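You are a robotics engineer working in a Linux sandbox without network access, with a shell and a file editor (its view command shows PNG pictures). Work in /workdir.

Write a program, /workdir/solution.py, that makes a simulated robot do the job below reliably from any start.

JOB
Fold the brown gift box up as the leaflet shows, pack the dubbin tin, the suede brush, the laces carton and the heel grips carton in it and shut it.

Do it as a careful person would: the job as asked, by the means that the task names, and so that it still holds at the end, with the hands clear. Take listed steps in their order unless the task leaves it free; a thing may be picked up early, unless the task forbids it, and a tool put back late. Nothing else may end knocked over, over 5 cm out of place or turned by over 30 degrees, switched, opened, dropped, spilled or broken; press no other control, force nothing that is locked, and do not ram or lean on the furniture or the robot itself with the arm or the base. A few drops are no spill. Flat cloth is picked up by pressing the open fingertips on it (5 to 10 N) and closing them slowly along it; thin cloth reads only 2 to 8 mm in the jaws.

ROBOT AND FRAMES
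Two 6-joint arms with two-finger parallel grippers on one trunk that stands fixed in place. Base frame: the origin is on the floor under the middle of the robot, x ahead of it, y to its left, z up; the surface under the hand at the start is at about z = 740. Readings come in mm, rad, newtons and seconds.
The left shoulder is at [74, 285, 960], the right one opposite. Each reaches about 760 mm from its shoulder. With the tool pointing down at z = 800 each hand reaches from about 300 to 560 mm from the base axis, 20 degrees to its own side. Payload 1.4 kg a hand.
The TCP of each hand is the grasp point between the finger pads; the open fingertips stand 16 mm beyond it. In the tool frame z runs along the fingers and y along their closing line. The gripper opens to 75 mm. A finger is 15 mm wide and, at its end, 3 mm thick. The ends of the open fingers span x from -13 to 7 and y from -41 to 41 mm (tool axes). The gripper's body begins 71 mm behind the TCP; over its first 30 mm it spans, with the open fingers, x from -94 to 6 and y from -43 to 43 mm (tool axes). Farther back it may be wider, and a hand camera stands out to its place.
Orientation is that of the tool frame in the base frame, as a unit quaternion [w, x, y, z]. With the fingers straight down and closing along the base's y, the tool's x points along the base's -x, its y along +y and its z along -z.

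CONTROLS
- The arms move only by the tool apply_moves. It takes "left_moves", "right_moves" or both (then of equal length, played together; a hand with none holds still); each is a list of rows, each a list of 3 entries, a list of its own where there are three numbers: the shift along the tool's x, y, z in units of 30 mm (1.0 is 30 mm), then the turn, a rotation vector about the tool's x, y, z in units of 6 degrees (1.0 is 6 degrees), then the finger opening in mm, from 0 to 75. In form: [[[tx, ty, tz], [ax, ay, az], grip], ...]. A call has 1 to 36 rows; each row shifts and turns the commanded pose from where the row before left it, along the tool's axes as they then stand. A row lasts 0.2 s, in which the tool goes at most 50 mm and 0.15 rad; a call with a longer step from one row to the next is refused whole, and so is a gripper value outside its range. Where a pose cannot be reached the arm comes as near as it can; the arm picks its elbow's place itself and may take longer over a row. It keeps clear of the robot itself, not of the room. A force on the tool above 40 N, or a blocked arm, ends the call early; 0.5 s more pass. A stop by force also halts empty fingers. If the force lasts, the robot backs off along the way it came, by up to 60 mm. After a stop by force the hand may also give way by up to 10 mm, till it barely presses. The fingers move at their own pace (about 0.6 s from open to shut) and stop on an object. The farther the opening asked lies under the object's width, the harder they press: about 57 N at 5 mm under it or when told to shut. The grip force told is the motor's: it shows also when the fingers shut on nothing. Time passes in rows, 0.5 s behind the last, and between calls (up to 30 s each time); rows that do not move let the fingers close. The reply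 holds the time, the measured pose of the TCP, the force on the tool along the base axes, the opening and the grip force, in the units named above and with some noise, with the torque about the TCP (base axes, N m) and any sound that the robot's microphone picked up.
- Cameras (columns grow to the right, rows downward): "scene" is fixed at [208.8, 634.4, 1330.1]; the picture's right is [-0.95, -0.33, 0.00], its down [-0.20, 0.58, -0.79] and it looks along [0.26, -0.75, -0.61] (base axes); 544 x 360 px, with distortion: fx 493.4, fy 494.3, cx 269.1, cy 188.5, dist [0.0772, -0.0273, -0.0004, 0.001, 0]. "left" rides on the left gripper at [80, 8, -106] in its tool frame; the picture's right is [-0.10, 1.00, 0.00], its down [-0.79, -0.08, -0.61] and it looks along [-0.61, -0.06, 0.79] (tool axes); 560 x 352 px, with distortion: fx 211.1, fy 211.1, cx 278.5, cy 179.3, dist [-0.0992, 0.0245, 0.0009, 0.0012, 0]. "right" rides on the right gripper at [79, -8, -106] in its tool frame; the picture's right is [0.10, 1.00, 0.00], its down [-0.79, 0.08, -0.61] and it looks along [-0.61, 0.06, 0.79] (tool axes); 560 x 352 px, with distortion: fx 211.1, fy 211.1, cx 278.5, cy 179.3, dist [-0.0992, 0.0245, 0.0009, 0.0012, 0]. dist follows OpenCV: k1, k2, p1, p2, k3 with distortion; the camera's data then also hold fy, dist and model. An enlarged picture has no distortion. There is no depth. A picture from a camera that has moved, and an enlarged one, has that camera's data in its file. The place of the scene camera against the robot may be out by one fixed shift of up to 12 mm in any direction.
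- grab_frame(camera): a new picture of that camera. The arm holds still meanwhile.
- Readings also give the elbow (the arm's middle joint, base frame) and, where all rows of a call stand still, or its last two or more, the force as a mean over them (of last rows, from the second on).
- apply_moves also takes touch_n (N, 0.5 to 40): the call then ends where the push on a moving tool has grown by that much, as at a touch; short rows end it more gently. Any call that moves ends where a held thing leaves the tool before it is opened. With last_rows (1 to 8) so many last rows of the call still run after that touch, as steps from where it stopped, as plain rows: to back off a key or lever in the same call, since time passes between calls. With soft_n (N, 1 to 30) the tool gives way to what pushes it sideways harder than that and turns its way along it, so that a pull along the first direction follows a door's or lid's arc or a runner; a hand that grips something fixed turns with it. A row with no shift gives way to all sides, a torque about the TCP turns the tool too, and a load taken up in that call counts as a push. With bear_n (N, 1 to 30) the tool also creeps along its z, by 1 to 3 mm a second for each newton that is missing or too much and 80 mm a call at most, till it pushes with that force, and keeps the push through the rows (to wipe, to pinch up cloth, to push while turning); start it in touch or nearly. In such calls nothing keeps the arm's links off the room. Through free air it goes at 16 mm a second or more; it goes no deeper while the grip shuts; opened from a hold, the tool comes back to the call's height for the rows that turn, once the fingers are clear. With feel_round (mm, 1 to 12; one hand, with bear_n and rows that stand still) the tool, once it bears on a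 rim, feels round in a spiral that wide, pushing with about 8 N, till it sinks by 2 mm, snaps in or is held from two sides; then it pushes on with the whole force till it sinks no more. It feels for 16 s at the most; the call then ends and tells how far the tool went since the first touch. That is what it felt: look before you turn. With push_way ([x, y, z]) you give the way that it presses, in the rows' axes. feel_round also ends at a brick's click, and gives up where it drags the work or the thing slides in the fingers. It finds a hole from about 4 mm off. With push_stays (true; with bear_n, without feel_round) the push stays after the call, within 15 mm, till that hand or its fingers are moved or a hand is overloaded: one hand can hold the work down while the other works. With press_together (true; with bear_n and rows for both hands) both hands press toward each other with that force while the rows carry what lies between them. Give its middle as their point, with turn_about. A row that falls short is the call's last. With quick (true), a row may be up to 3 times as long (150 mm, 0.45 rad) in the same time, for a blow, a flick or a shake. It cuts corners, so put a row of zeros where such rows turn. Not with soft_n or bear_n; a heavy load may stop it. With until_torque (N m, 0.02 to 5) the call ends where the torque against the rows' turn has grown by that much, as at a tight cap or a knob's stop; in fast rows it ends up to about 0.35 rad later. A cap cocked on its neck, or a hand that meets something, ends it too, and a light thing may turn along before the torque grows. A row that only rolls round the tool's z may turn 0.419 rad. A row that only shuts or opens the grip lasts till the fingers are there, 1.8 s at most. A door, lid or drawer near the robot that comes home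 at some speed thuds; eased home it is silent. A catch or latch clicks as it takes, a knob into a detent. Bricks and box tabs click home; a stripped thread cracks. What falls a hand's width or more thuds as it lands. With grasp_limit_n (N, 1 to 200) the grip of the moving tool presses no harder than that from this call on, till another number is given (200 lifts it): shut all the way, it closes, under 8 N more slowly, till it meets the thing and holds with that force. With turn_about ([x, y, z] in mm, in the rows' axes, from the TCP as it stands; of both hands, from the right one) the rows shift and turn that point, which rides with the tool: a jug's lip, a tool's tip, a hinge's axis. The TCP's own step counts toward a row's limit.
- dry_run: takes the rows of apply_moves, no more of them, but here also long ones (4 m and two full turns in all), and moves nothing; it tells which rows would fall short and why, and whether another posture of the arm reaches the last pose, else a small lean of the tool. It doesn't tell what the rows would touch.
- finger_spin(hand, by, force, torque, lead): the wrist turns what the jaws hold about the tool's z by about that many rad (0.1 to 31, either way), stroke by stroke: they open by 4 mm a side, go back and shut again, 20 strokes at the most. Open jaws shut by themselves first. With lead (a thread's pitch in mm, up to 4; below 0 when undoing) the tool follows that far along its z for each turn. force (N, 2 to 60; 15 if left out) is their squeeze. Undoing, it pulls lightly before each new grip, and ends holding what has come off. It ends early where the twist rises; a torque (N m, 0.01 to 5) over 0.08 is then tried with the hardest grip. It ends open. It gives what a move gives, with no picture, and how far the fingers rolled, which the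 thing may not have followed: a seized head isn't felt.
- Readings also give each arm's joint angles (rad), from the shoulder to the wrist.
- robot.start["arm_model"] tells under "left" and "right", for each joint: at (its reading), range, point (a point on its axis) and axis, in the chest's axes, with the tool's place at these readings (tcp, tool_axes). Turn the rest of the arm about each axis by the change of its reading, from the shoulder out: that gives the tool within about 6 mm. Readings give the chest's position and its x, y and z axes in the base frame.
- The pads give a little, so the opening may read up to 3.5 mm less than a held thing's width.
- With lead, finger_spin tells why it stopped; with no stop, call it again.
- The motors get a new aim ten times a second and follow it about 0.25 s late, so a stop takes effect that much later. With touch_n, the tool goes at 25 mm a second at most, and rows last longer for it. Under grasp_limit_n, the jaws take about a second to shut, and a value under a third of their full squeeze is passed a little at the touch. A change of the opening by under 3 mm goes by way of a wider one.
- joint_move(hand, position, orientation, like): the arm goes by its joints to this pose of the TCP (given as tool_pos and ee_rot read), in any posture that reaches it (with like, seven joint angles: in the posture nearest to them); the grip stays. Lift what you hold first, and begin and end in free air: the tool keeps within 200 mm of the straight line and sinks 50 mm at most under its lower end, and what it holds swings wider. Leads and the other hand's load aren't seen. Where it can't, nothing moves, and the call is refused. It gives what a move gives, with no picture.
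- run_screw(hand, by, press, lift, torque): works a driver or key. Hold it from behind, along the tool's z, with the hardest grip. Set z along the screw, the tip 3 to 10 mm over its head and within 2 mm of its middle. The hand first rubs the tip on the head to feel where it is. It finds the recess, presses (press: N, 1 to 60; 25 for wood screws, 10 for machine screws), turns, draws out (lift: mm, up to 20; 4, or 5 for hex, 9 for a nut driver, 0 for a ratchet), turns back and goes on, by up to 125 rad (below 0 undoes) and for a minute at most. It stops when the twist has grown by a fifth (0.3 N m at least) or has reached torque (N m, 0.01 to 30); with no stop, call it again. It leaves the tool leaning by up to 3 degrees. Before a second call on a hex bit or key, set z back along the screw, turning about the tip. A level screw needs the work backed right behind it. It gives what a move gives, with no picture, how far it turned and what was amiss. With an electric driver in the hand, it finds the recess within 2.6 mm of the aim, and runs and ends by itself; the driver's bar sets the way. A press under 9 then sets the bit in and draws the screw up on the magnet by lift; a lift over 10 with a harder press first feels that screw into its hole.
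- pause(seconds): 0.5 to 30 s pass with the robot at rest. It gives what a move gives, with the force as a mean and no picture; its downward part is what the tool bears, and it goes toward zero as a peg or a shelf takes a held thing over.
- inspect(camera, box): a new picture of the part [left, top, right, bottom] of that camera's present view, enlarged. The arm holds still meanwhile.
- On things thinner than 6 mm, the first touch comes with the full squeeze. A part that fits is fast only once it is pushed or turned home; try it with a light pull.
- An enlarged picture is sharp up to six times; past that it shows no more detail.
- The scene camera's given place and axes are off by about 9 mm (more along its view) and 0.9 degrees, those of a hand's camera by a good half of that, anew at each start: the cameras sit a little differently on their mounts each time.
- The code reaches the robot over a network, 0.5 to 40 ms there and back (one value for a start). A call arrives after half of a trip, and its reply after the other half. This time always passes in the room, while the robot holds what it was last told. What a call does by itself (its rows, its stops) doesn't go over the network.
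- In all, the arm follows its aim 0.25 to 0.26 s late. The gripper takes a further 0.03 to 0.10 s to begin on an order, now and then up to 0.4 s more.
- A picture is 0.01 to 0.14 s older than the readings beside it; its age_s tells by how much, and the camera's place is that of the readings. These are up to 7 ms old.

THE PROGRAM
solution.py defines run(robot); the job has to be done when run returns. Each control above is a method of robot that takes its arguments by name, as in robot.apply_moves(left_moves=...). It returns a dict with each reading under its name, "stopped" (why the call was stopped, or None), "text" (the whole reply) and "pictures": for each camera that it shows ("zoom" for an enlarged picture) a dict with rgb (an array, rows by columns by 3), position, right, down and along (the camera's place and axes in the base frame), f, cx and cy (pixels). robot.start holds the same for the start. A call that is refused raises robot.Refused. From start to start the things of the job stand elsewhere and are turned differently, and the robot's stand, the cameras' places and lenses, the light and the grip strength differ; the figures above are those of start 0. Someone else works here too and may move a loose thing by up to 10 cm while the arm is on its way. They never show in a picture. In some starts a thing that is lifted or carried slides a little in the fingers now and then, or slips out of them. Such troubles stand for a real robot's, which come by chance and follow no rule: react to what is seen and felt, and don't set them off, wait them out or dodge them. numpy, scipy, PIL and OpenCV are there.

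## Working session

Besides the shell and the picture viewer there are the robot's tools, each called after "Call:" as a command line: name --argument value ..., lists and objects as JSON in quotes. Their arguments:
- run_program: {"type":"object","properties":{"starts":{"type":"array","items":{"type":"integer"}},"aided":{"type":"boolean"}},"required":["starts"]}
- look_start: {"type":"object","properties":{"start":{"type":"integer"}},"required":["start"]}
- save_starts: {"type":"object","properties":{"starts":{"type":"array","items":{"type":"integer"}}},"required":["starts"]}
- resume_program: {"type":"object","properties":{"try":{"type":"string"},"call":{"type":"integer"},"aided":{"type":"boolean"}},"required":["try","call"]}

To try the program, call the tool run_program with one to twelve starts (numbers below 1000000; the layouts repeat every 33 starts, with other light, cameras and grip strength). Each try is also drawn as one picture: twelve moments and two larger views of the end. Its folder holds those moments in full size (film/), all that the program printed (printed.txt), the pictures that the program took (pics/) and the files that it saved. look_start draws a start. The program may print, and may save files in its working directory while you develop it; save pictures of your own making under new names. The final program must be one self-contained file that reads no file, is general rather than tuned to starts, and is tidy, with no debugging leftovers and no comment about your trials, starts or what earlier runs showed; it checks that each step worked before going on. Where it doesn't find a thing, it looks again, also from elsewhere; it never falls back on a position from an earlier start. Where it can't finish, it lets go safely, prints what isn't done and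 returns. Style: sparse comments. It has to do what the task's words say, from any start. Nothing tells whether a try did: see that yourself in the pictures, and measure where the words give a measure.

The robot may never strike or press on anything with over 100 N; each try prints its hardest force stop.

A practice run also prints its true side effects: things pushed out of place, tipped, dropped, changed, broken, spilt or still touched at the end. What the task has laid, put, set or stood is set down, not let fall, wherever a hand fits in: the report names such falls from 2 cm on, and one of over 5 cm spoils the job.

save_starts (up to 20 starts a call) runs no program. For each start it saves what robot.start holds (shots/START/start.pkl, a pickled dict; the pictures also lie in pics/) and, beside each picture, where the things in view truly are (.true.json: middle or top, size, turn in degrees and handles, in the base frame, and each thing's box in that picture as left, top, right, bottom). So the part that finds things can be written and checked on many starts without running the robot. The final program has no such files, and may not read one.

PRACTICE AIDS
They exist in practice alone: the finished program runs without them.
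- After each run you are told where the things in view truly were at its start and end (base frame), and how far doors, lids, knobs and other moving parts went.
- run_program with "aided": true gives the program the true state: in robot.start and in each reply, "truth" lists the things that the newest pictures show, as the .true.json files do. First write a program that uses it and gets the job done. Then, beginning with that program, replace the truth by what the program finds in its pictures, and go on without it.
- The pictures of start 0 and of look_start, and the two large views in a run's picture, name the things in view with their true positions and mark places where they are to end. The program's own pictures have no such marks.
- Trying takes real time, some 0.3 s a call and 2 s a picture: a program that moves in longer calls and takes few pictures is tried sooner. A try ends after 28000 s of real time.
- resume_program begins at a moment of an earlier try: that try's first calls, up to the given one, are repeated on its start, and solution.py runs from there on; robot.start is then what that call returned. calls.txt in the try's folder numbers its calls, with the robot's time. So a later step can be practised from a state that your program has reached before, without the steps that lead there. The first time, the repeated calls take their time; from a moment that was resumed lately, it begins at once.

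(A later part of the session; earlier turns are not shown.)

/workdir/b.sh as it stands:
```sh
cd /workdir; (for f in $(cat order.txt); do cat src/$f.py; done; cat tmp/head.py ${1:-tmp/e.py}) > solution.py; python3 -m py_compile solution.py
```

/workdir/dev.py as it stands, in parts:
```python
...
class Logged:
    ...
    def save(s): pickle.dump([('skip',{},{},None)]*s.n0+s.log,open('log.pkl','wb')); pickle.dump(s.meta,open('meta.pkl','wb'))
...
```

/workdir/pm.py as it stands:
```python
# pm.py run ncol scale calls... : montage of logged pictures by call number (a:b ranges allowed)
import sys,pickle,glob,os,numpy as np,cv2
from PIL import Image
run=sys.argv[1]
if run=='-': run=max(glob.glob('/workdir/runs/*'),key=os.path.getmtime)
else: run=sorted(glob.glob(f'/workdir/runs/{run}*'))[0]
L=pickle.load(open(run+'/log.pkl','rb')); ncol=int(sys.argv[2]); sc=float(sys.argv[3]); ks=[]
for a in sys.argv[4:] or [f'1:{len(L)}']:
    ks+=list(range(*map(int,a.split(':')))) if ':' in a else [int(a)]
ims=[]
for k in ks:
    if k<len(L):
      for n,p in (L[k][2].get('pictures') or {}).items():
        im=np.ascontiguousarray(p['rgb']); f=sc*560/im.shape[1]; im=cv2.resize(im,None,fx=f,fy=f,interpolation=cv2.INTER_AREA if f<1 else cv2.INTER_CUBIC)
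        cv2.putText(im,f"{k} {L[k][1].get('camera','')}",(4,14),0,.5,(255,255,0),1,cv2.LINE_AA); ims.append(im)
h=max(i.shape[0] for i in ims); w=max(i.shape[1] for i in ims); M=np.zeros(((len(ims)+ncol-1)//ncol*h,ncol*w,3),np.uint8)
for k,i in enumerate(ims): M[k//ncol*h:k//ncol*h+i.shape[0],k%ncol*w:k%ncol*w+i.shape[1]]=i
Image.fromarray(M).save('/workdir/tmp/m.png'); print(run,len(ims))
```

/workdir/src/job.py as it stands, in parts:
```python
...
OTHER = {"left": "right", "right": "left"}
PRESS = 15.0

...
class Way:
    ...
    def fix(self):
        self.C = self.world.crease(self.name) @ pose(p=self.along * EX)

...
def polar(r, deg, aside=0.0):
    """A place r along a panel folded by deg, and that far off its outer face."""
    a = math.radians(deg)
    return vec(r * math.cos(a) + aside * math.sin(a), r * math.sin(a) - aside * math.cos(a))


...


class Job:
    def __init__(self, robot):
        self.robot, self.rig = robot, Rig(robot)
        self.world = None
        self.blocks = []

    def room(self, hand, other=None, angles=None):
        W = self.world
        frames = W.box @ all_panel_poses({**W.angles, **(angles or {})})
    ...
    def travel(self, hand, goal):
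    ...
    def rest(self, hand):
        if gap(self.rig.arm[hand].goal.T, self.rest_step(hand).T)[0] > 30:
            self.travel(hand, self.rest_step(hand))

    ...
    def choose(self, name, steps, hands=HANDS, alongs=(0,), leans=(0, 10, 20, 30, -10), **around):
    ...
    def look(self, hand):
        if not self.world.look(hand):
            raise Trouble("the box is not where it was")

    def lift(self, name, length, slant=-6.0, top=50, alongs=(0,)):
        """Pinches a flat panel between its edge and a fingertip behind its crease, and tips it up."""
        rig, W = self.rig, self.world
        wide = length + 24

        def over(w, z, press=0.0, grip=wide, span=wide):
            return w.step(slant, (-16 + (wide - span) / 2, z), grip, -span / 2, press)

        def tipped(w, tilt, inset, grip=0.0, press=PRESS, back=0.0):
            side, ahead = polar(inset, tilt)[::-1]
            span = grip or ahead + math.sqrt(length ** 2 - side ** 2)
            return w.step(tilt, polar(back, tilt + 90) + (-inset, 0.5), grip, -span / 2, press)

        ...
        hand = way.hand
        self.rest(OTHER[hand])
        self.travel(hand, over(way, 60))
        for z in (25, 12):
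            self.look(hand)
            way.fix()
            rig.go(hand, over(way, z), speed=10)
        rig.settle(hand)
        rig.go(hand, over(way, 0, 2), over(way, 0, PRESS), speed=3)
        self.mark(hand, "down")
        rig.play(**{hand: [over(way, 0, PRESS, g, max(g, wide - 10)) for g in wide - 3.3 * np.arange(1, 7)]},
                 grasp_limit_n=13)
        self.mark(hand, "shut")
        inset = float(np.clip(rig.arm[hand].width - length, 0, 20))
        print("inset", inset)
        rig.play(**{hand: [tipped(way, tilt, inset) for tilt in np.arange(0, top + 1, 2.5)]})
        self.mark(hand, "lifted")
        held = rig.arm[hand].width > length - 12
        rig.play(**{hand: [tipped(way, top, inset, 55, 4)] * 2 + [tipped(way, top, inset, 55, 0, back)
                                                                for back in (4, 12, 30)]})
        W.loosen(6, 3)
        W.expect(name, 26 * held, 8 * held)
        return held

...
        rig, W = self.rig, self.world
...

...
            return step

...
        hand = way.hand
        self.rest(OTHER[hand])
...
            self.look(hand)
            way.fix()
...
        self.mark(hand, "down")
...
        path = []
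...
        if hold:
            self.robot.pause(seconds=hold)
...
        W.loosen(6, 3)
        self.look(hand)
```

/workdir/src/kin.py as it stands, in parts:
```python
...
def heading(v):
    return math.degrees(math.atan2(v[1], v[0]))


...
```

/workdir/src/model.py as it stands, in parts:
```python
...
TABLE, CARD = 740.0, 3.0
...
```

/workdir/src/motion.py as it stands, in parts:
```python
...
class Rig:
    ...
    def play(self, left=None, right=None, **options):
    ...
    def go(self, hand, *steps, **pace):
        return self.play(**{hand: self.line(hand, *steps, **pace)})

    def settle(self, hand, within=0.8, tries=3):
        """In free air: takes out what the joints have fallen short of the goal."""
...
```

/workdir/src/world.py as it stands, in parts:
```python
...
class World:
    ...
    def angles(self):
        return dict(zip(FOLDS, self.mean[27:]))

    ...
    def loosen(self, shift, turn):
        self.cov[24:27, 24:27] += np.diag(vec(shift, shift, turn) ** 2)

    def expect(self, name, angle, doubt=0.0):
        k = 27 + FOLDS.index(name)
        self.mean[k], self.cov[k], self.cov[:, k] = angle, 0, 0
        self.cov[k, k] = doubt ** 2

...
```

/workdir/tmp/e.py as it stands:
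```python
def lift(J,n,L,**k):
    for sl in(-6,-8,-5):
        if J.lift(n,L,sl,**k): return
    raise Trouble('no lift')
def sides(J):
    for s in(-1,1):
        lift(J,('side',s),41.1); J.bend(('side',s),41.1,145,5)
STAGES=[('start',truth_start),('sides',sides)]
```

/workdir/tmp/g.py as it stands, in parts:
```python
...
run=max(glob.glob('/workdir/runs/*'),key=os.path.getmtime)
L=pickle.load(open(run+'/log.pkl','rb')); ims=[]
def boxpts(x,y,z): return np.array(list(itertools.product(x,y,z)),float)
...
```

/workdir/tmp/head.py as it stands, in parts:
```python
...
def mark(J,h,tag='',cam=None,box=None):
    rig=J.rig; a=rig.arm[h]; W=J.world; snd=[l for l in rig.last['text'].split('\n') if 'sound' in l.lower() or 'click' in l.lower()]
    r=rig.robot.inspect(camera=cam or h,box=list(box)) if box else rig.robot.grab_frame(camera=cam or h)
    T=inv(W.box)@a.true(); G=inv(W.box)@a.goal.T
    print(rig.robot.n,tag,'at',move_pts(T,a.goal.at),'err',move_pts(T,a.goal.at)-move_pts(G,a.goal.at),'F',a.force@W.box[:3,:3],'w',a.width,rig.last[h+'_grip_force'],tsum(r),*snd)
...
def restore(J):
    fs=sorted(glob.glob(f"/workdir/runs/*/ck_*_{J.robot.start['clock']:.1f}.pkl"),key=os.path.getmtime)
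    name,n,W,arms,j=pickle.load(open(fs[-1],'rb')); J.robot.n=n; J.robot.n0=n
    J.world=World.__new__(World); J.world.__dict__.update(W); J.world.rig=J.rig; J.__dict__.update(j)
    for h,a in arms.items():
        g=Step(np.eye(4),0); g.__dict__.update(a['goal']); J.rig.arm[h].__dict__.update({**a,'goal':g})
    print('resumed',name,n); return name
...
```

```bash
cd /workdir
python3 - <<'EOF'
s=open('/workdir/src/job.py').read()
a=s.index('    def bend(self')
s=s[:a]+'''    def bend(self, name, length, most, hold, alongs=(0,)):
        """Holds the card down with one fingertip while the other pushes a raised panel over, well past upright."""
        rig, W = self.rig, self.world
        inset = 74 - length

        def on(w, tilt, span, grip, z=1.0, press=PRESS, share=0.0):
            step = w.step(tilt, (-inset, z), grip, -span / 2 - 3, press)
            step.at[1] += w.flip * share * span
            return step

        way = self.choose(name, lambda w: [on(w, 3, 75, 75, 45), *(on(w, t, s, s) for _, s, t in
                                                                   curl(length, inset, 27, most)[::20])], alongs=alongs)
        hand = way.hand
        self.rest(OTHER[hand])
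        self.travel(hand, on(way, 3, 75, 75, 65, 0))
        for z in (35, 12):
            self.look(hand)
            way.fix()
            rig.go(hand, on(way, 3, 75, 75, z, 0), speed=10)
            rig.settle(hand, 1.5)
        rig.go(hand, on(way, 3, 75, 75, 1, 2), on(way, 3, 75, 75), speed=3)
        self.mark(hand, "down")
        table = curl(length, inset, max(W.angles[name], 18), most)
        spans = np.linspace(75, table[-1, 1], 2 * int((75 - table[-1, 1]) / 3.2) + 1)[1:]
        path = []
        for k, span in enumerate(spans):
            deg, tilt = (np.interp(-span, -table[:, 1], table[:, j]) for j in (0, 2))
            path.append(on(way, tilt, span, spans[k | 1], share=np.clip((deg - 80) / 120, 0, 1)))
        for k in range(0, len(path), 8):
            rig.play(**{hand: path[k:k + 8]}, grasp_limit_n=20)
            self.mark(hand, "curl")
        if hold:
            self.robot.pause(seconds=hold)
        tilt = table[-1, 2]
        wide = [on(way, min(tilt, 25), g, g, z, f) for g, z, f in ((35, 1, 12), (48, 1, 8), (60, 1, 4), (60, 8, 0))]
        rig.play(**{hand: wide})
        rig.go(hand, on(way, 15, 60, 60, 60, 0), speed=15)
        W.expect(name, 0.6 * most - 8, 8)
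        W.loosen(6, 3)
        self.look(hand)
'''
s=s.replace('''class Job:''','''def curl(length, inset, first, most):
    """Rows of fold, opening and tilt for a fingertip that rests behind the crease while the other pushes the panel."""
    rows, start = [], length * math.sin(math.radians(first)) - 4
    for deg in np.arange(first, most + 1):
        deep = np.interp(deg, (70, 105), (start, length / 2))
        edge = polar(length, deg, CARD / 2) + (inset, -CARD / 2)
        reach = np.linalg.norm(edge)
        tilt, span = heading(edge) - math.degrees(math.asin(min(deep / reach, 1))), math.sqrt(max(reach ** 2 - deep ** 2, 0))
        if deg > 90 + (rows[-1][2] if rows else 0):
            tip = polar(length - deep, deg, CARD / 2) + (inset, -CARD / 2)
            tilt, span = heading(tip), np.linalg.norm(tip)
        rows.append((deg, span - 3, tilt))
    return np.array(rows)


class Job:''').replace("slant=-4.0","slant=-6.0")
open('/workdir/src/job.py','w').write(s)
EOF
sed -i 's/for sl in(-4,-6,-2)/for sl in(-6,-8,-5)/' tmp/e.py; sh b.sh; ./py -c "
from lib import *
print(curl(41.1,33,27,145)[::10].T); print(curl(33.8,40,27,178)[::10].T)"
```

```text
[[ 27.   37.   47.   57.   67.   77.   87.   97.  107.  117.  127.  137. ]
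 [ 67.6  65.7  63.4  60.5  57.1  52.9  47.9  42.4  36.3  30.2  24.   20.4]
 [  0.9   6.2  11.4  16.6  21.6  25.3  28.1  30.3  32.   34.6  35.9  35.6]]
[[ 27.   37.   47.   57.   67.   77.   87.   97.  107.  117.  127.  137.  147.  157.  167.  177. ]
 [ 68.   66.2  63.9  61.1  57.8  53.7  49.1  43.8  38.1  33.6  30.6  27.7  25.1  22.9  21.2  20.2]
 [  0.9   5.3   9.5  13.5  17.4  20.   21.5  22.3  22.4  22.9  22.6  21.2  18.6  14.5   9.    2.2]]
```

Call:
resume_program --try "021_start4" --call 7 --aided true

```text
start 4: the program ran to its end; ended at 187 s after 144 calls; force stops 0; side effects: none; picture: runs/024_start4/film.png
truly, at the start (base frame, mm): brown gift box middle [369.0, -44.0, 741.0], turned -91.0 degrees; dubbin tin middle [432.0, 230.0, 751.0], turned 20.0 degrees; brown gift box inside top [370.0, -44.0, 743.0], turned -91.0 degrees; suede brush middle [327.0, 188.0, 753.0], turned 8.0 degrees; laces carton middle [494.0, -262.0, 749.0], turned 38.0 degrees; heel grips carton middle [277.0, -295.0, 749.0], turned 24.0 degrees; brown gift box right front ear middle [275.0, -165.0, 741.0], turned to -0.0 degrees (shut 90.0, open 0.0); brown gift box right side middle [366.0, -168.0, 741.0], turned to 0.0 degrees (shut 90.0, open 0.0); brown gift box front wall middle [279.0, -43.0, 741.0], turned to -0.0 degrees (shut 90.0, open 0.0); brown gift box wall top middle [255.0, -42.0, 741.0], turned to -0.0 degrees (shut 90.0, open 0.0); brown gift box inner wall middle [230.0, -41.0, 741.0], turned to 0.0 degrees (shut 90.0, open 0.0); brown gift box left front ear middle [280.0, 80.0, 741.0], turned to -0.0 degrees (shut 90.0, open 0.0); brown gift box right back ear middle [455.0, -169.0, 741.0], turned to 0.0 degrees (shut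 90.0, open 0.0); brown gift box left side middle [371.0, 79.0, 741.0], turned to 0.0 degrees (shut 90.0, open 0.0); brown gift box back wall middle [458.0, -46.0, 741.0], turned to -0.0 degrees (shut 90.0, open 0.0); brown gift box left back ear middle [460.0, 77.0, 741.0], turned to 0.0 degrees (shut 90.0, open 0.0)
truly, at the end (base frame, mm): brown gift box middle [373.0, -90.0, 741.0], turned -88.0 degrees; dubbin tin middle [432.0, 230.0, 751.0], turned 20.0 degrees; brown gift box inside top [374.0, -89.0, 743.0], turned -88.0 degrees; suede brush middle [327.0, 188.0, 753.0], turned 8.0 degrees; laces carton middle [494.0, -262.0, 749.0], turned 38.0 degrees; heel grips carton middle [277.0, -295.0, 749.0], turned 24.0 degrees; brown gift box left side middle [368.0, 32.0, 750.0], turned to 23.1 degrees (shut 90.0, open 0.0); brown gift box left back ear middle [456.0, 35.0, 750.0], turned to 0.2 degrees (shut 90.0, open 0.0); brown gift box left front ear middle [276.0, 28.0, 750.0], turned to 0.4 degrees (shut 90.0, open 0.0); skate wheel middle [292.0, 377.0, 776.0], turned 0.0 degrees; brown gift box front wall middle [283.0, -93.0, 742.0], turned to 0.4 degrees (shut 90.0, open 0.0); brown gift box back wall middle [462.0, -86.0, 742.0], turned to 0.0 degrees (shut 90.0, open 0.0); brown gift box wall top middle [259.0, -94.0, 742.0], turned to -0.0 degrees (shut 90.0, open 0.0); thumb nut middle [373.0, 362.0, 756.0], turned -90.0 degrees; brown gift box left lid wing middle [544.0, 31.0, 742.0], turned to 0.3 degrees (shut 90.0, open 0.0); brown gift box inner wall middle [234.0, -95.0, 742.0], turned to -0.0 degrees (shut 90.0, open 0.0)
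truly, parts that move: brown gift box right front ear turns from 90 (shut) to 0 (open) degrees: -0 at the start, -0 to -0 on the way, 0 at the end; brown gift box right side turns from 90 (shut) to 0 (open) degrees: 0 at the start, 0 to 61.4 on the way, 21.5 at the end; brown gift box front wall turns from 90 (shut) to 0 (open) degrees: -0 at the start, -0 to 0.5 on the way, 0.4 at the end; brown gift box wall top turns from 90 (shut) to 0 (open) degrees: -0 at the start, -0 to -0 on the way, -0 at the end; brown gift box inner wall turns from 90 (shut) to 0 (open) degrees: 0 at the start, 0 to 0 on the way, -0 at the end; brown gift box left front ear turns from 90 (shut) to 0 (open) degrees: -0 at the start, -0 to 0.4 on the way, 0.4 at the end; brown gift box right back ear turns from 90 (shut) to 0 (open) degrees: 0 at the start, 0 to 0.3 on the way, 0.3 at the end; brown gift box left side turns from 90 (shut) to 0 (open) degrees: 0 at the start, 0 to 61.1 on the way, 23.1 at the end
x[376, -42, 742]y-2t0 Rs=16
78 look right True q=0.50 n=191 box[375, -41, 741]y-2t0 Rs=22
way ('side', 1) right 1 10 0 merit 10
80 look right True q=0.50 n=236 box[375, -41, 741]y-2t0
82 look right True q=0.46 n=207 box[375, -41, 741]y-2t0
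88 down at [ 1.1 86.4  3.2] err [1.1 0.9 1.7] F [ 1.5 -0.2 21.1] w 64.9 0.0 box[375, -41, 741]y-2t0
90 shut at [ 1.  98.4  1. ] err [ 1.   7.9 -0.5] F [-4.5 -8.4 17.9] w 45.6 0.7 box[375, -37, 741]y-2t0
inset 4.5
92 lifted at [ -8.8  86.8 -18.4] err [ -8.8 -10.2 -20.4] F [ 0.8  3.  10.9] w 0.0 0.0 box[374, -39, 741]y-2t0 Ls=5
way ('side', 1) right 1 20 0 merit 10
95 look right True q=0.50 n=202 box[374, -46, 741]y-1t0 Ls=5
97 look right True q=0.49 n=206 box[374, -46, 741]y-1t0 Ls=5
103 down at [-2.4 92.7  4. ] err [-2.4  7.2  2.5] F [-0.6 -2.4 15.7] w 65.1 0.2 box[374, -46, 741]y-1t0 Ls=5
105 shut at [ -2.7 104.4   1.2] err [-2.7 13.9 -0.3] F [-4. -8. 12.] w 46.0 0.7 box[372, -44, 741]y-2t0 Ls=4
inset 4.899999999999999
107 lifted at [-16.9  85.9 -19.5] err [-16.9 -10.7 -21.5] F [ 1.3  3.9 11.6] w 0.0 10.4 box[370, -46, 741]y-2t0 Ls=8
way ('side', 1) right 1 10 0 merit 10
110 look right True q=0.56 n=200 box[371, -53, 742]y-1t0 Ls=8
112 look right True q=0.44 n=208 box[371, -53, 742]y-1t0 Ls=8
118 down at [ 4.8 94.1  0.4] err [ 4.8  8.6 -1.1] F [ 3.   2.5 16.4] w 64.5 0.0 box[371, -53, 741]y-1t0 Ls=8
120 shut at [ 5.3 97.9  0.7] err [ 5.3  7.4 -0.8] F [-1.3 -0.9 14.2] w 47.0 8.4 box[371, -47, 741]y-2t0 Ls=8
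inset 5.899999999999999
122 lifted at [ 2.1 95.2 -4.4] err [ 2.1 -0.4 -6.4] F [ 1.1  4.9 13.3] w 37.6 8.2 box[370, -55, 741]y-1t0 Ls=61
way ('side', 1) right 1 0 0 merit 10
125 look right True q=0.53 n=217 box[368, -57, 741]y-1t0 Ls=27
130 look right True q=0.54 n=184 box[368, -57, 741]y-1t0 Ls=27
136 down at [ 2.5 73.   0.8] err [ 2.5  4.4 -1.7] F [-3.2 -3.2 17.1] w 74.5 0.0 box[368, -57, 741]y-1t0 Ls=27
138 curl at [ 4.2 73.   0.6] err [ 4.2  4.4 -1.9] F [ 4.2  5.2 11.5] w 61.9 0.1 box[369, -56, 741]y-1t0 Ls=41
140 curl at [ 4.5 79.   0.3] err [ 4.5  8.9 -3. ] F [2.9 6.5 9.3] w 49.4 0.1 box[370, -64, 741]y0t0 Ls=52
142 curl at [ 3.8 86.1  4.4] err [ 3.8 10.7 -2.4] F [3.4 8.6 8.2] w 38.4 9.1 box[372, -76, 741]y1t0 Ls=43
144 curl at [ 3.  89.6 13.1] err [ 3.  13.4  5.1] F [ 1.4  7.5 11.2] w 29.2 16.1 box[373, -80, 741]y1t0 Ls=51
146 curl at [ 2.6 89.6 14.6] err [ 2.6 13.2  6.8] F [-2.4  2.3 14.3] w 27.5 17.7 box[373, -83, 741]y2t0 Ls=49
150 look right True q=0.50 n=178 box[373, -90, 741]y2t0 Ls=23
CKPT sides call 151
```

```bash
cd /workdir && head -32 runs/024_start4/printed.txt | cut -c1-170; ./py pm.py - 3 0.75 136 138 140 142 144 146 88 90 92
```

```text
resumed start 7
way ('side', -1) right -1 20 0 merit 10
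9 look right True q=0.55 n=233 box[369, -44, 741]y-1t0
11 look right True q=0.53 n=211 box[369, -44, 741]y-1t0
17 down at [ -5.3 -89.    2.1] err [-5.3 -3.5  0.6] F [-3.7  1.7 24.1] w 64.5 0.1 box[369, -44, 741]y-1t0
19 shut at [ -5.6 -98.6   0.8] err [-5.6 -8.1 -0.7] F [-2.9  1.7 18.9] w 49.4 0.0 box[368, -47, 741]y-1t0
inset 8.299999999999997
21 lifted at [ -5.9 -89.3 -14.6] err [ -5.9   3.9 -16.6] F [-4.1 -5.9 12.6] w 0.0 0.2 box[369, -52, 741]y-1t0 Rs=7
way ('side', -1) right -1 20 0 merit 10
24 look right True q=0.54 n=238 box[371, -46, 741]y-1t0 Rs=7
26 look right True q=0.54 n=220 box[371, -46, 741]y-1t0 Rs=7
32 down at [ -1.7 -87.9   4.1] err [-1.7 -2.4  2.6] F [-2.7  1.8 27.4] w 64.9 0.1 box[371, -46, 741]y-1t0 Rs=7
34 shut at [  -1.5 -100.5    1.4] err [ -1.5 -10.   -0.1] F [-1.8  1.9 17.8] w 47.5 0.0 box[371, -46, 741]y-1t0 Rs=7
inset 6.399999999999999
36 lifted at [ -2.5 -95.1 -13.7] err [ -2.5  -0.  -15.7] F [-2.9 -6.1 11.3] w 0.0 39.0 box[370, -57, 742]y-1t0 Rs=4
way ('side', -1) right -1 20 0 merit 10
39 look right True q=0.54 n=234 box[372, -52, 742]y-1t0 Rs=7
41 look right True q=0.53 n=215 box[372, -52, 742]y-1t0 Rs=7
47 down at [ -3.3 -90.    1. ] err [-3.3 -4.5 -0.5] F [-1.5  2.8 23.9] w 64.9 0.2 box[372, -52, 742]y-1t0 Rs=7
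49 shut at [ -3.2 -98.4   0.2] err [-3.2 -7.9 -1.3] F [ 0.6  1.  19.2] w 47.2 10.2 box[372, -59, 741]y-1t0 Rs=7
inset 6.100000000000001
51 lifted at [ -4.8 -99.6   0.9] err [-4.8 -4.2 -1.1] F [-3.2 -6.2 16.6] w 37.8 10.8 box[372, -58, 741]y-1t0 Rs=61
way ('side', -1) right -1 0 0 merit 10
54 look right True q=0.53 n=206 box[372, -58, 741]y-1t0 Rs=28
58 look right True q=0.51 n=182 box[372, -58, 741]y-1t0 Rs=28
64 down at [ -2.6 -70.7  -0.2] err [-2.6 -2.1 -2.7] F [ 2.9  0.9 16.4] w 74.8 0.1 box[372, -58, 741]y-1t0 Rs=28
66 curl at [ -2.7 -72.    0.4] err [-2.7 -3.4 -2.1] F [-3.5 -3.  15. ] w 61.7 0.1 box[372, -58, 741]y-1t0 Rs=42
68 curl at [ -1.1 -77.9   1.3] err [-1.1 -7.9 -1.8] F [-4.2 -5.5 14.8] w 48.7 0.1 box[374, -52, 741]y-1t0 Rs=53
70 curl at [ -0.2 -88.2   6.4] err [ -0.2 -12.7  -0.4] F [-3.8 -7.5 15.3] w 39.1 13.3 box[376, -43, 741]y-2t0 Rs=37
72 curl at [ -0.3 -90.4   7.5] err [ -0.3 -14.2  -0.5] F [-5.3 -9.  15.1] w 22.9 0.0 box[376, -42, 742]y-2t0 Rs=17
74 curl at [  0.3 -90.5   7.4] err [  0.3 -14.1  -0.4] F [ 4.   2.7 11.6] w 16.8 0.1 box[376, -42, 742]y-2t0 Rs=16
78 look right True q=0.50 n=191 box[375, -41, 741]y-2t0 Rs=22
/workdir/runs/024_start4 9
```

View /workdir/tmp/m.png

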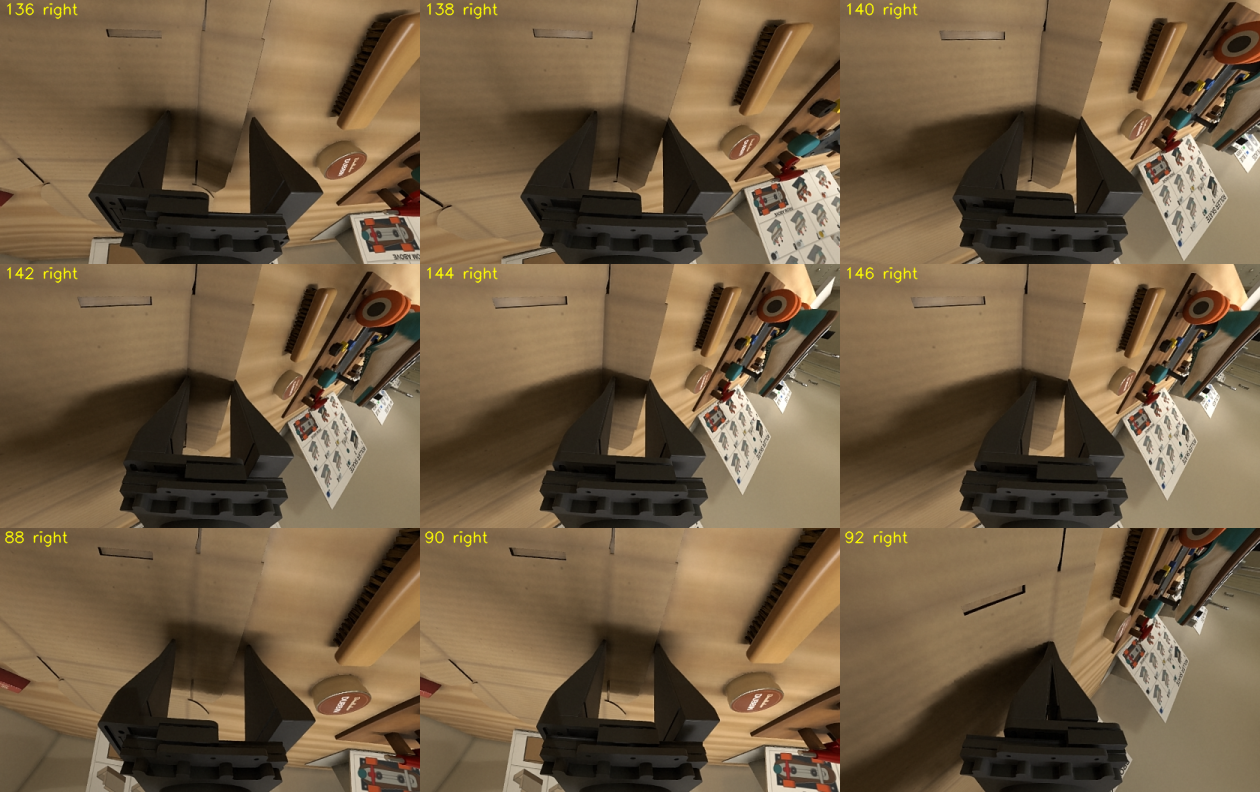

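```bash
cd /workdir && python3 - <<'EOF'
s=open('/workdir/src/job.py').read()
s=s.replace('''        rig.play(**{hand: [over(way, 0, PRESS, g, max(g, wide - 10)) for g in wide - 3.3 * np.arange(1, 7)]},
                 grasp_limit_n=13)
''','''        rig.play(**{hand: [over(way, 0, PRESS, 0, g) for g in (wide - 2, wide - 5, wide - 8, wide - 8)]},
                 grasp_limit_n=SQUEEZE)
''').replace('''        rig.play(**{hand: [tipped(way, tilt, inset) for tilt in np.arange(0, top + 1, 2.5)]})
        self.mark(hand, "lifted")
''','''        for lo in range(0, 50, 10):
            rig.play(**{hand: [tipped(way, tilt, inset) for tilt in lo + np.arange(2.5, 11, 2.5)]})
            self.mark(hand, "lifted")
''').replace("PRESS = 15.0","PRESS, SQUEEZE = 20.0, 7.5").replace("grasp_limit_n=20)","grasp_limit_n=SQUEEZE)")
open('/workdir/src/job.py','w').write(s)
EOF
sed -i 's/for sl in(-6,-8,-5)/for sl in(-4.5,-6)/' tmp/e.py; sh b.sh
```

```text
(no output)
```

Call:
resume_program --try "021_start4" --call 7 --aided true

```text
start 4: the program ran to its end; ended at 51 s after 49 calls; force stops 0; side effects: none; picture: runs/025_start4/film.png
truly, at the start (base frame, mm): brown gift box middle [369.0, -44.0, 741.0], turned -91.0 degrees; dubbin tin middle [432.0, 230.0, 751.0], turned 20.0 degrees; brown gift box inside top [370.0, -44.0, 743.0], turned -91.0 degrees; suede brush middle [327.0, 188.0, 753.0], turned 8.0 degrees; laces carton middle [494.0, -262.0, 749.0], turned 38.0 degrees; heel grips carton middle [277.0, -295.0, 749.0], turned 24.0 degrees; brown gift box right front ear middle [275.0, -165.0, 741.0], turned to -0.0 degrees (shut 90.0, open 0.0); brown gift box right side middle [366.0, -168.0, 741.0], turned to 0.0 degrees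 (shut 90.0, open 0.0); brown gift box front wall middle [279.0, -43.0, 741.0], turned to -0.0 degrees (shut 90.0, open 0.0); brown gift box wall top middle [255.0, -42.0, 741.0], turned to -0.0 degrees (shut 90.0, open 0.0); brown gift box inner wall middle [230.0, -41.0, 741.0], turned to 0.0 degrees (shut 90.0, open 0.0); brown gift box left front ear middle [280.0, 80.0, 741.0], turned to -0.0 degrees (shut 90.0, open 0.0); brown gift box right back ear middle [455.0, -169.0, 741.0], turned to 0.0 degrees (shut 90.0, open 0.0); brown gift box left side middle [371.0, 79.0, 741.0], turned to 0.0 degrees (shut 90.0, open 0.0); brown gift box back wall middle [458.0, -46.0, 741.0], turned to -0.0 degrees (shut 90.0, open 0.0); brown gift box left back ear middle [460.0, 77.0, 741.0], turned to 0.0 degrees (shut 90.0, open 0.0)
truly, at the end (base frame, mm): brown gift box middle [371.0, -59.0, 742.0], turned -91.0 degrees; dubbin tin middle [432.0, 230.0, 751.0], turned 20.0 degrees; brown gift box inside top [373.0, -59.0, 743.0], turned -91.0 degrees; suede brush middle [327.0, 188.0, 753.0], turned 8.0 degrees; laces carton middle [494.0, -262.0, 749.0], turned 38.0 degrees; heel grips carton middle [277.0, -295.0, 749.0], turned 24.0 degrees; brown gift box right side middle [369.0, -182.0, 742.0], turned to 0.2 degrees (shut 90.0, open 0.0); brown gift box right back ear middle [457.0, -184.0, 742.0], turned to 0.4 degrees (shut 90.0, open 0.0); brown gift box right front ear middle [277.0, -180.0, 742.0], turned to 0.1 degrees (shut 90.0, open 0.0); brown gift box back wall middle [461.0, -61.0, 742.0], turned to -0.0 degrees (shut 90.0, open 0.0); brown gift box front wall middle [282.0, -57.0, 742.0], turned to 0.0 degrees (shut 90.0, open 0.0); brown gift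 box wall top middle [257.0, -57.0, 742.0], turned to -0.0 degrees (shut 90.0, open 0.0); skate wheel middle [292.0, 377.0, 776.0], turned 0.0 degrees; brown gift box inner wall middle [233.0, -56.0, 742.0], turned to -0.0 degrees (shut 90.0, open 0.0); brown gift box right lid wing middle [545.0, -176.0, 742.0], turned to 0.0 degrees (shut 90.0, open 0.0); thumb nut middle [373.0, 362.0, 756.0], turned -90.0 degrees
truly, parts that move: brown gift box right front ear turns from 90 (shut) to 0 (open) degrees: -0 at the start, -0 to 0.1 on the way, 0.1 at the end; brown gift box right side turns from 90 (shut) to 0 (open) degrees: 0 at the start, 0 to 0.2 on the way, 0.2 at the end; brown gift box front wall turns from 90 (shut) to 0 (open) degrees: -0 at the start, -0 to 0.1 on the way, 0 at the end; brown gift box wall top turns from 90 (shut) to 0 (open) degrees: -0 at the start, -0 to -0 on the way, -0 at the end; brown gift box inner wall turns from 90 (shut) to 0 (open) degrees: 0 at the start, 0 to 0 on the way, -0 at the end; brown gift box left front ear turns from 90 (shut) to 0 (open) degrees: -0 at the start, -0 to -0 on the way, -0 at the end; brown gift box right back ear turns from 90 (shut) to 0 (open) degrees: 0 at the start, 0 to 0.4 on the way, 0.4 at the end; brown gift box left side turns from 90 (shut) to 0 (open) degrees: 0 at the start, 0 to 0 on the way, 0 at the end
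resumed start 7
way ('side', -1) right -1 20 0 merit 10
9 look right True q=0.55 n=230 box[369, -44, 741]y-1t0
11 look right True q=0.52 n=207 box[369, -44, 741]y-1t0
17 down at [-11.2 -91.9  -3.9] err [-11.2  -6.4  -5.4] F [-2.6  3.4 26. ] w 64.5 0.1 box[369, -44, 741]y-1t0
19 shut at [-10.4 -97.1  -2. ] err [-10.4  -7.6  -3.5] F [-2.2  2.4 24.9] w 60.1 4.7 box[369, -48, 741]y-1t0
inset 19.0
21 lifted at [ -7.8 -84.   -1.3] err [-7.8 -1.5 -3.3] F [ 1.1  0.  18.3] w 38.9 0.2 box[369, -49, 741]y-1t0
23 lifted at [ -7.5 -75.4  -5.9] err [-7.5  7.1 -7.9] F [-2.7 -0.2 17.5] w 12.6 0.1 box[369, -52, 741]y-1t0
25 lifted at [ -7.7 -73.3 -11.6] err [ -7.7   9.2 -13.6] F [-2.1 -2.  15. ] w 0.0 39.0 box[369, -55, 741]y-1t0
27 lifted at [ -8.1 -75.7 -15.1] err [ -8.1   6.8 -17.1] F [-2.4 -3.  14.6] w 0.0 39.2 box[369, -55, 741]y-1t0
29 lifted at [ -9.  -78.8 -17.6] err [ -9.    3.7 -19.6] F [-3.  -5.9 16. ] w 0.0 38.9 box[369, -55, 741]y-1t0
way ('side', -1) right -1 20 0 merit 10
32 look right True q=0.54 n=233 box[370, -52, 741]y-1t0
34 look right True q=0.54 n=217 box[370, -52, 741]y-1t0
40 down at [ -8.6 -90.6  -2.2] err [-8.6 -5.1 -3.7] F [-3.5  3.3 26.7] w 64.7 0.1 box[370, -52, 741]y-1t0
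42 shut at [  -7.2 -101.1   -1.4] err [ -7.2 -11.6  -2.9] F [-1.1  0.7 23.9] w 47.2 4.7 box[371, -57, 741]y-1t0
inset 6.100000000000001
44 lifted at [ -4.8 -95.   -0.8] err [-4.8  0.4 -2.8] F [-2.7 -2.1 19.2] w 29.4 0.0 box[371, -57, 741]y-1t0
46 lifted at [ -4.4 -84.7  -5.8] err [-4.4 10.7 -7.8] F [-1.8 -1.6 16.7] w 0.0 37.7 box[371, -61, 741]y-1t0
48 lifted at [ -4.4 -85.2  -9.1] err [ -4.4  10.2 -11.1] F [-2.6 -0.8 16.5] w 0.0 37.2 box[371, -61, 741]y-1t0
50 lifted at [ -4.5 -86.5 -12. ] err [ -4.5   8.9 -14. ] F [-3.1 -3.2 17.1] w 0.0 37.4 box[371, -61, 741]y-1t0
52 lifted at [ -5.1 -87.6 -14.8] err [ -5.1   7.8 -16.8] F [-3.3 -3.5 17. ] w 0.0 36.9 box[371, -61, 741]y-1t0
TROUBLE no lift ['    f(J); ckpt(J,n)', '  File "solution.py", line 1033, in sides', '    ~~~~^^^^^^^^^^^^^^^^^^^', "    raise Trouble('no lift')"]
box[371, -59, 742]y-1t0
box[371, -59, 742]y-1t0
box[371, -59, 742]y-1t0
```

```bash
cd /workdir && d=$(ls -dt runs/* | head -1) && grep -v look $d/printed.txt | cut -c1-150 | head -34
```

```text
resumed start 7
way ('side', -1) right -1 20 0 merit 10
17 down at [-11.2 -91.9  -3.9] err [-11.2  -6.4  -5.4] F [-2.6  3.4 26. ] w 64.5 0.1 box[369, -44, 741]y-1t0
19 shut at [-10.4 -97.1  -2. ] err [-10.4  -7.6  -3.5] F [-2.2  2.4 24.9] w 60.1 4.7 box[369, -48, 741]y-1t0
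inset 19.0
21 lifted at [ -7.8 -84.   -1.3] err [-7.8 -1.5 -3.3] F [ 1.1  0.  18.3] w 38.9 0.2 box[369, -49, 741]y-1t0
23 lifted at [ -7.5 -75.4  -5.9] err [-7.5  7.1 -7.9] F [-2.7 -0.2 17.5] w 12.6 0.1 box[369, -52, 741]y-1t0
25 lifted at [ -7.7 -73.3 -11.6] err [ -7.7   9.2 -13.6] F [-2.1 -2.  15. ] w 0.0 39.0 box[369, -55, 741]y-1t0
27 lifted at [ -8.1 -75.7 -15.1] err [ -8.1   6.8 -17.1] F [-2.4 -3.  14.6] w 0.0 39.2 box[369, -55, 741]y-1t0
29 lifted at [ -9.  -78.8 -17.6] err [ -9.    3.7 -19.6] F [-3.  -5.9 16. ] w 0.0 38.9 box[369, -55, 741]y-1t0
way ('side', -1) right -1 20 0 merit 10
40 down at [ -8.6 -90.6  -2.2] err [-8.6 -5.1 -3.7] F [-3.5  3.3 26.7] w 64.7 0.1 box[370, -52, 741]y-1t0
42 shut at [  -7.2 -101.1   -1.4] err [ -7.2 -11.6  -2.9] F [-1.1  0.7 23.9] w 47.2 4.7 box[371, -57, 741]y-1t0
inset 6.100000000000001
44 lifted at [ -4.8 -95.   -0.8] err [-4.8  0.4 -2.8] F [-2.7 -2.1 19.2] w 29.4 0.0 box[371, -57, 741]y-1t0
46 lifted at [ -4.4 -84.7  -5.8] err [-4.4 10.7 -7.8] F [-1.8 -1.6 16.7] w 0.0 37.7 box[371, -61, 741]y-1t0
48 lifted at [ -4.4 -85.2  -9.1] err [ -4.4  10.2 -11.1] F [-2.6 -0.8 16.5] w 0.0 37.2 box[371, -61, 741]y-1t0
50 lifted at [ -4.5 -86.5 -12. ] err [ -4.5   8.9 -14. ] F [-3.1 -3.2 17.1] w 0.0 37.4 box[371, -61, 741]y-1t0
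52 lifted at [ -5.1 -87.6 -14.8] err [ -5.1   7.8 -16.8] F [-3.3 -3.5 17. ] w 0.0 36.9 box[371, -61, 741]y-1t0
TROUBLE no lift ['    f(J); ckpt(J,n)', '  File "solution.py", line 1033, in sides', '    ~~~~^^^^^^^^^^^^^^^^^^^', "    raise Trouble('no lift')"]
box[371, -59, 742]y-1t0
box[371, -59, 742]y-1t0
box[371, -59, 742]y-1t0
```

```bash
cd /workdir && cat > pz.py <<'EOF'
# pz.py run ncol x0 y0 x1 y1 scale calls : crops
import sys,pickle,glob,os,numpy as np,cv2
from PIL import Image
run=sys.argv[1]
run=max(glob.glob('/workdir/runs/*'),key=os.path.getmtime) if run=='-' else sorted(glob.glob(f'/workdir/runs/{run}*'))[0]
L=pickle.load(open(run+'/log.pkl','rb')); ncol,x0,y0,x1,y1=map(int,sys.argv[2:7]); sc=float(sys.argv[7]); ims=[]
for k in map(int,sys.argv[8:]):
    for n,p in (L[k][2].get('pictures') or {}).items():
        im=cv2.resize(np.ascontiguousarray(p['rgb'][y0:y1,x0:x1]),None,fx=sc,fy=sc,interpolation=cv2.INTER_CUBIC)
        im=(255*(im/255.)**.7).astype(np.uint8)
        cv2.putText(im,f"{k}",(4,14),0,.5,(255,255,0),1,cv2.LINE_AA); ims.append(im)
h,w=ims[0].shape[:2]; M=np.zeros(((len(ims)+ncol-1)//ncol*h,ncol*w,3),np.uint8)
for k,i in enumerate(ims): M[k//ncol*h:k//ncol*h+h,k%ncol*w:k%ncol*w+w]=i
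Image.fromarray(M).save('/workdir/tmp/m.png')
EOF
./py pz.py - 3 200 100 360 200 2.6 17 19 21 40 42 44
```

```text
(no output)
```

View /workdir/tmp/m.png

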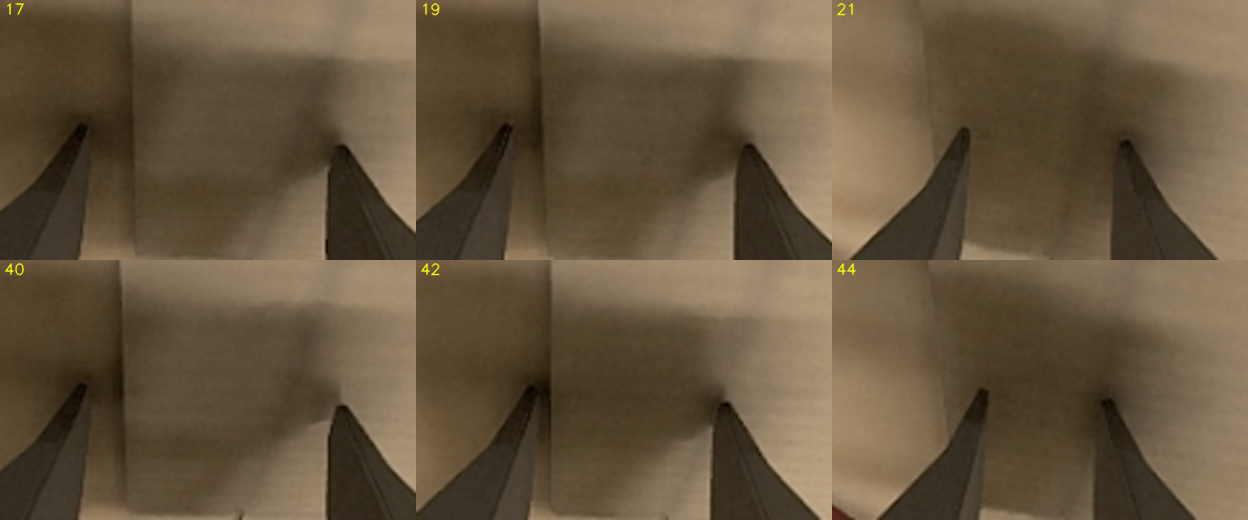

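```bash
cd /workdir && python3 - <<'EOF'
s=open('/workdir/src/job.py').read()
s=s.replace('''        rig.go(hand, over(way, 0, 2), over(way, 0, PRESS), speed=3)
        self.mark(hand, "down")
        rig.play(**{hand: [over(way, 0, PRESS, 0, g) for g in (wide - 2, wide - 5, wide - 8, wide - 8)]},
                 grasp_limit_n=SQUEEZE)
        self.mark(hand, "shut")
''','''        rig.go(hand, over(way, 0.5), speed=3)
        self.mark(hand, "touch")
        rig.go(hand, over(way, 0.5, 11), speed=3)
        self.mark(hand, "down")
        rig.play(**{hand: [over(way, 0.5, 11, length + 3, wide - g) for g in (2, 5, 8, 8, 8)]}, grasp_limit_n=SQUEEZE)
        self.mark(hand, "shut")
        rig.play(**{hand: [over(way, 0.5, f, length + 3, wide - 8) for f in (14, 17, PRESS)]})
        self.mark(hand, "pressed")
''').replace("PRESS, SQUEEZE = 20.0, 7.5","PRESS, SQUEEZE = 20.0, 10.0").replace("(-16 + (wide - span) / 2, z)","(-17 + (wide - span) / 2, z)")
open('/workdir/src/job.py','w').write(s)
EOF
cat > tmp/e.py <<'EOF'
def sides(J):
    for n,L,sl,k in((('side',-1),41.1,-4,{}),(('side',1),41.1,-3,{}),(('wing',-1),33.8,-4,dict(alongs=(-11,))),(('wing',1),33.8,-3,dict(alongs=(11,))),('rim',45.9,-3.5,dict(top=40))):
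        try: J.lift(n,L,sl,**k)
        except Trouble as e: print(e)
STAGES=[('start',truth_start),('sides',sides)]
EOF
sed -i 's/for lo in range(0, 50, 10):/for lo in range(0, top, 10):/' src/job.py; sh b.sh
cat > rr.sh <<'EOF'
cd /workdir; d=$(ls -dt runs/* | head -1); grep -v " look " $d/printed.txt | sed -E 's/ at \[[^]]*\]//; s/ +/ /g' | cut -c1-${2:-150} | head -${1:-60}
EOF
```

```text
(no output)
```

Call:
resume_program --try "021_start4" --call 7 --aided true

```text
start 4: the program ran to its end; ended at 81 s after 80 calls; force stops 0; side effects: none; picture: runs/026_start4/film.png
truly, at the start (base frame, mm): brown gift box middle [369.0, -44.0, 741.0], turned -91.0 degrees; dubbin tin middle [432.0, 230.0, 751.0], turned 20.0 degrees; brown gift box inside top [370.0, -44.0, 743.0], turned -91.0 degrees; suede brush middle [327.0, 188.0, 753.0], turned 8.0 degrees; laces carton middle [494.0, -262.0, 749.0], turned 38.0 degrees; heel grips carton middle [277.0, -295.0, 749.0], turned 24.0 degrees; brown gift box right front ear middle [275.0, -165.0, 741.0], turned to -0.0 degrees (shut 90.0, open 0.0); brown gift box right side middle [366.0, -168.0, 741.0], turned to 0.0 degrees (shut 90.0, open 0.0); brown gift box front wall middle [279.0, -43.0, 741.0], turned to -0.0 degrees (shut 90.0, open 0.0); brown gift box wall top middle [255.0, -42.0, 741.0], turned to -0.0 degrees (shut 90.0, open 0.0); brown gift box inner wall middle [230.0, -41.0, 741.0], turned to 0.0 degrees (shut 90.0, open 0.0); brown gift box left front ear middle [280.0, 80.0, 741.0], turned to -0.0 degrees (shut 90.0, open 0.0); brown gift box right back ear middle [455.0, -169.0, 741.0], turned to 0.0 degrees (shut 90.0, open 0.0); brown gift box left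 side middle [371.0, 79.0, 741.0], turned to 0.0 degrees (shut 90.0, open 0.0); brown gift box back wall middle [458.0, -46.0, 741.0], turned to -0.0 degrees (shut 90.0, open 0.0); brown gift box left back ear middle [460.0, 77.0, 741.0], turned to 0.0 degrees (shut 90.0, open 0.0)
truly, at the end (base frame, mm): brown gift box middle [383.0, -54.0, 742.0], turned -91.0 degrees; dubbin tin middle [432.0, 230.0, 751.0], turned 20.0 degrees; brown gift box inside top [385.0, -54.0, 743.0], turned -91.0 degrees; suede brush middle [327.0, 188.0, 753.0], turned 8.0 degrees; laces carton middle [494.0, -262.0, 749.0], turned 38.0 degrees; heel grips carton middle [277.0, -295.0, 749.0], turned 24.0 degrees; brown gift box wall top middle [269.0, -53.0, 742.0], turned to 0.7 degrees (shut 90.0, open 0.0); brown gift box front wall middle [294.0, -53.0, 742.0], turned to -0.1 degrees (shut 90.0, open 0.0); brown gift box inner wall middle [245.0, -53.0, 742.0], turned to 0.0 degrees (shut 90.0, open 0.0); brown gift box left front ear middle [293.0, 69.0, 748.0], turned to 0.0 degrees (shut 90.0, open 0.0); brown gift box right front ear middle [291.0, -174.0, 750.0], turned to 0.0 degrees (shut 90.0, open 0.0); skate wheel middle [292.0, 377.0, 776.0], turned 0.0 degrees; brown gift box left side middle [385.0, 68.0, 748.0], turned to 16.5 degrees (shut 90.0, open 0.0); brown gift box right side middle [382.0, -175.0, 750.0], turned to 22.7 degrees (shut 90.0, open 0.0); thumb nut middle [373.0, 362.0, 756.0], turned -90.0 degrees; brown gift box back wall middle [473.0, -55.0, 742.0], turned to 0.0 degrees (shut 90.0, open 0.0)
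truly, parts that move: brown gift box right front ear turns from 90 (shut) to 0 (open) degrees: -0 at the start, -0 to -0 on the way, 0 at the end; brown gift box right side turns from 90 (shut) to 0 (open) degrees: 0 at the start, 0 to 53.9 on the way, 22.7 at the end; brown gift box front wall turns from 90 (shut) to 0 (open) degrees: -0 at the start, -0.1 to 0.1 on the way, -0.1 at the end; brown gift box wall top turns from 90 (shut) to 0 (open) degrees: -0 at the start, -0 to 0.7 on the way, 0.7 at the end; brown gift box inner wall turns from 90 (shut) to 0 (open) degrees: 0 at the start, 0 to 0 on the way, 0 at the end; brown gift box left front ear turns from 90 (shut) to 0 (open) degrees: -0 at the start, -0 to -0 on the way, 0 at the end; brown gift box right back ear turns from 90 (shut) to 0 (open) degrees: 0 at the start, 0 to 0.3 on the way, 0.3 at the end; brown gift box left side turns from 90 (shut) to 0 (open) degrees: 0 at the start, 0 to 37.9 on the way, 16.5 at the end
 w 39.1 8.3 box[369, -49, 741]y-1t0 Rs=54
way ('side', 1) right 1 10 0 merit 10
36 look right True q=0.52 n=198 box[370, -47, 742]y-1t0
38 look right True q=0.47 n=197 box[370, -47, 742]y-1t0
44 touch at [ 2.2 86.2  4.9] err [2.2 1.7 2.9] F [1.3 0.9 2.3] w 65.1 0.0 box[370, -47, 742]y-1t0
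46 down at [ 1.6 86.9  2.4] err [1.6 2.4 0.4] F [ 0.  -2.  13.5] w 65.1 0.0 box[370, -47, 741]y-1t0
48 shut at [ 1.8 90.6  2.3] err [1.8 2.1 0.3] F [ 2.3  3.4 13.8] w 54.4 7.7 box[370, -44, 741]y-1t0
50 pressed at [ 1.2 90.3  0.6] err [ 1.2  1.8 -1.4] F [-1.8 -2.8 21.9] w 54.4 7.2 box[370, -44, 741]y-1t0
inset 13.299999999999997
52 lifted at [ 3.  90.4  0.6] err [ 3.   2.2 -1.4] F [ 2.4  4.4 17.3] w 52.1 9.5 box[370, -44, 741]y-1t0 Ls=17
54 lifted at [ 2.8 89.  -0.1] err [ 2.8  0.8 -2.1] F [ 1.8  3.2 16.8] w 50.6 7.6 box[370, -44, 741]y-1t0 Ls=30
56 lifted at [ 1.1 91.7 -2.2] err [ 1.1  3.5 -4.2] F [ 0.3  2.4 12.4] w 43.5 3.7 box[369, -46, 741]y-1t0 Ls=38
58 lifted at [-1.2 85.6 -8.1] err [ -1.2  -2.6 -10.1] F [ 2.2  4.8 12.1] w 29.4 0.1 box[369, -51, 741]y0t0 Ls=17
60 lifted at [ -4.7  77.6 -20.6] err [ -4.7 -10.6 -22.6] F [ 1.6  3.7 15. ] w 0.4 0.1 box[368, -52, 741]y0t0 Ls=17
way ('wing', -1) right -1 30 -11 merit -65.1
no way to reach the ('wing', -1)
way ('wing', 1) right 1 30 11 merit -83.4
no way to reach the ('wing', 1)
way rim right 1 10 0 merit 10
63 look right True q=0.53 n=184 box[366, -62, 741]y1t0 Ls=17 Rs=23
65 look right True q=0.51 n=168 box[366, -62, 741]y1t0 Ls=17 Rs=23
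71 touch at [-83.2  15.3  21.9] err [10.3 15.3 19.8] F [-0.1  1.2  2.7] w 70.1 0.1 box[366, -62, 741]y1t0 Ls=17 Rs=23
73 down at [-94.3   8.9   8.5] err [-0.8  8.9  6.5] F [-0.3  0.4  2.4] w 70.1 0.1 box[366, -62, 741]y1t0 Ls=17 Rs=23
75 shut at [-100.     6.9    7.7] err [-2.5  6.9  5.6] F [1.1 1.7 1.1] w 49.1 0.1 box[366, -62, 741]y1t0 Ls=17 Rs=23
77 pressed at [-107.8    2.1    2.7] err [-10.3   2.1   0.6] F [0.8 1.7 4.2] w 49.1 0.1 box[366, -62, 742]y1t0 Ls=17 Rs=23
inset 3.200000000000003
79 lifted at [-109.2    1.9    0.6] err [-1.9  1.9 -1.5] F [-4.9 -3.6  4.1] w 28.1 0.0 box[362, -62, 742]y1t0 Ls=17 Rs=23
81 lifted at [-99.4   3.9  -4.8] err [ 7.9  3.9 -6.9] F [-5.5 -2.9  5.2] w 1.3 0.0 box[360, -61, 742]y1t0 Ls=17 Rs=23
83 lifted at [-89.    8.5  -8.9] err [ 18.3   8.5 -10.9] F [-7.1 -4.4  6.3] w 0.0 39.7 box[367, -59, 742]y1t0 Ls=17 Rs=23
85 lifted at [-83.1  12.  -12.8] err [ 24.2  12.  -14.9] F [-8.6 -3.3  7.3] w 0.0 39.2 box[374, -56, 742]y0t0 Ls=16 Rs=23
CKPT sides call 87
```

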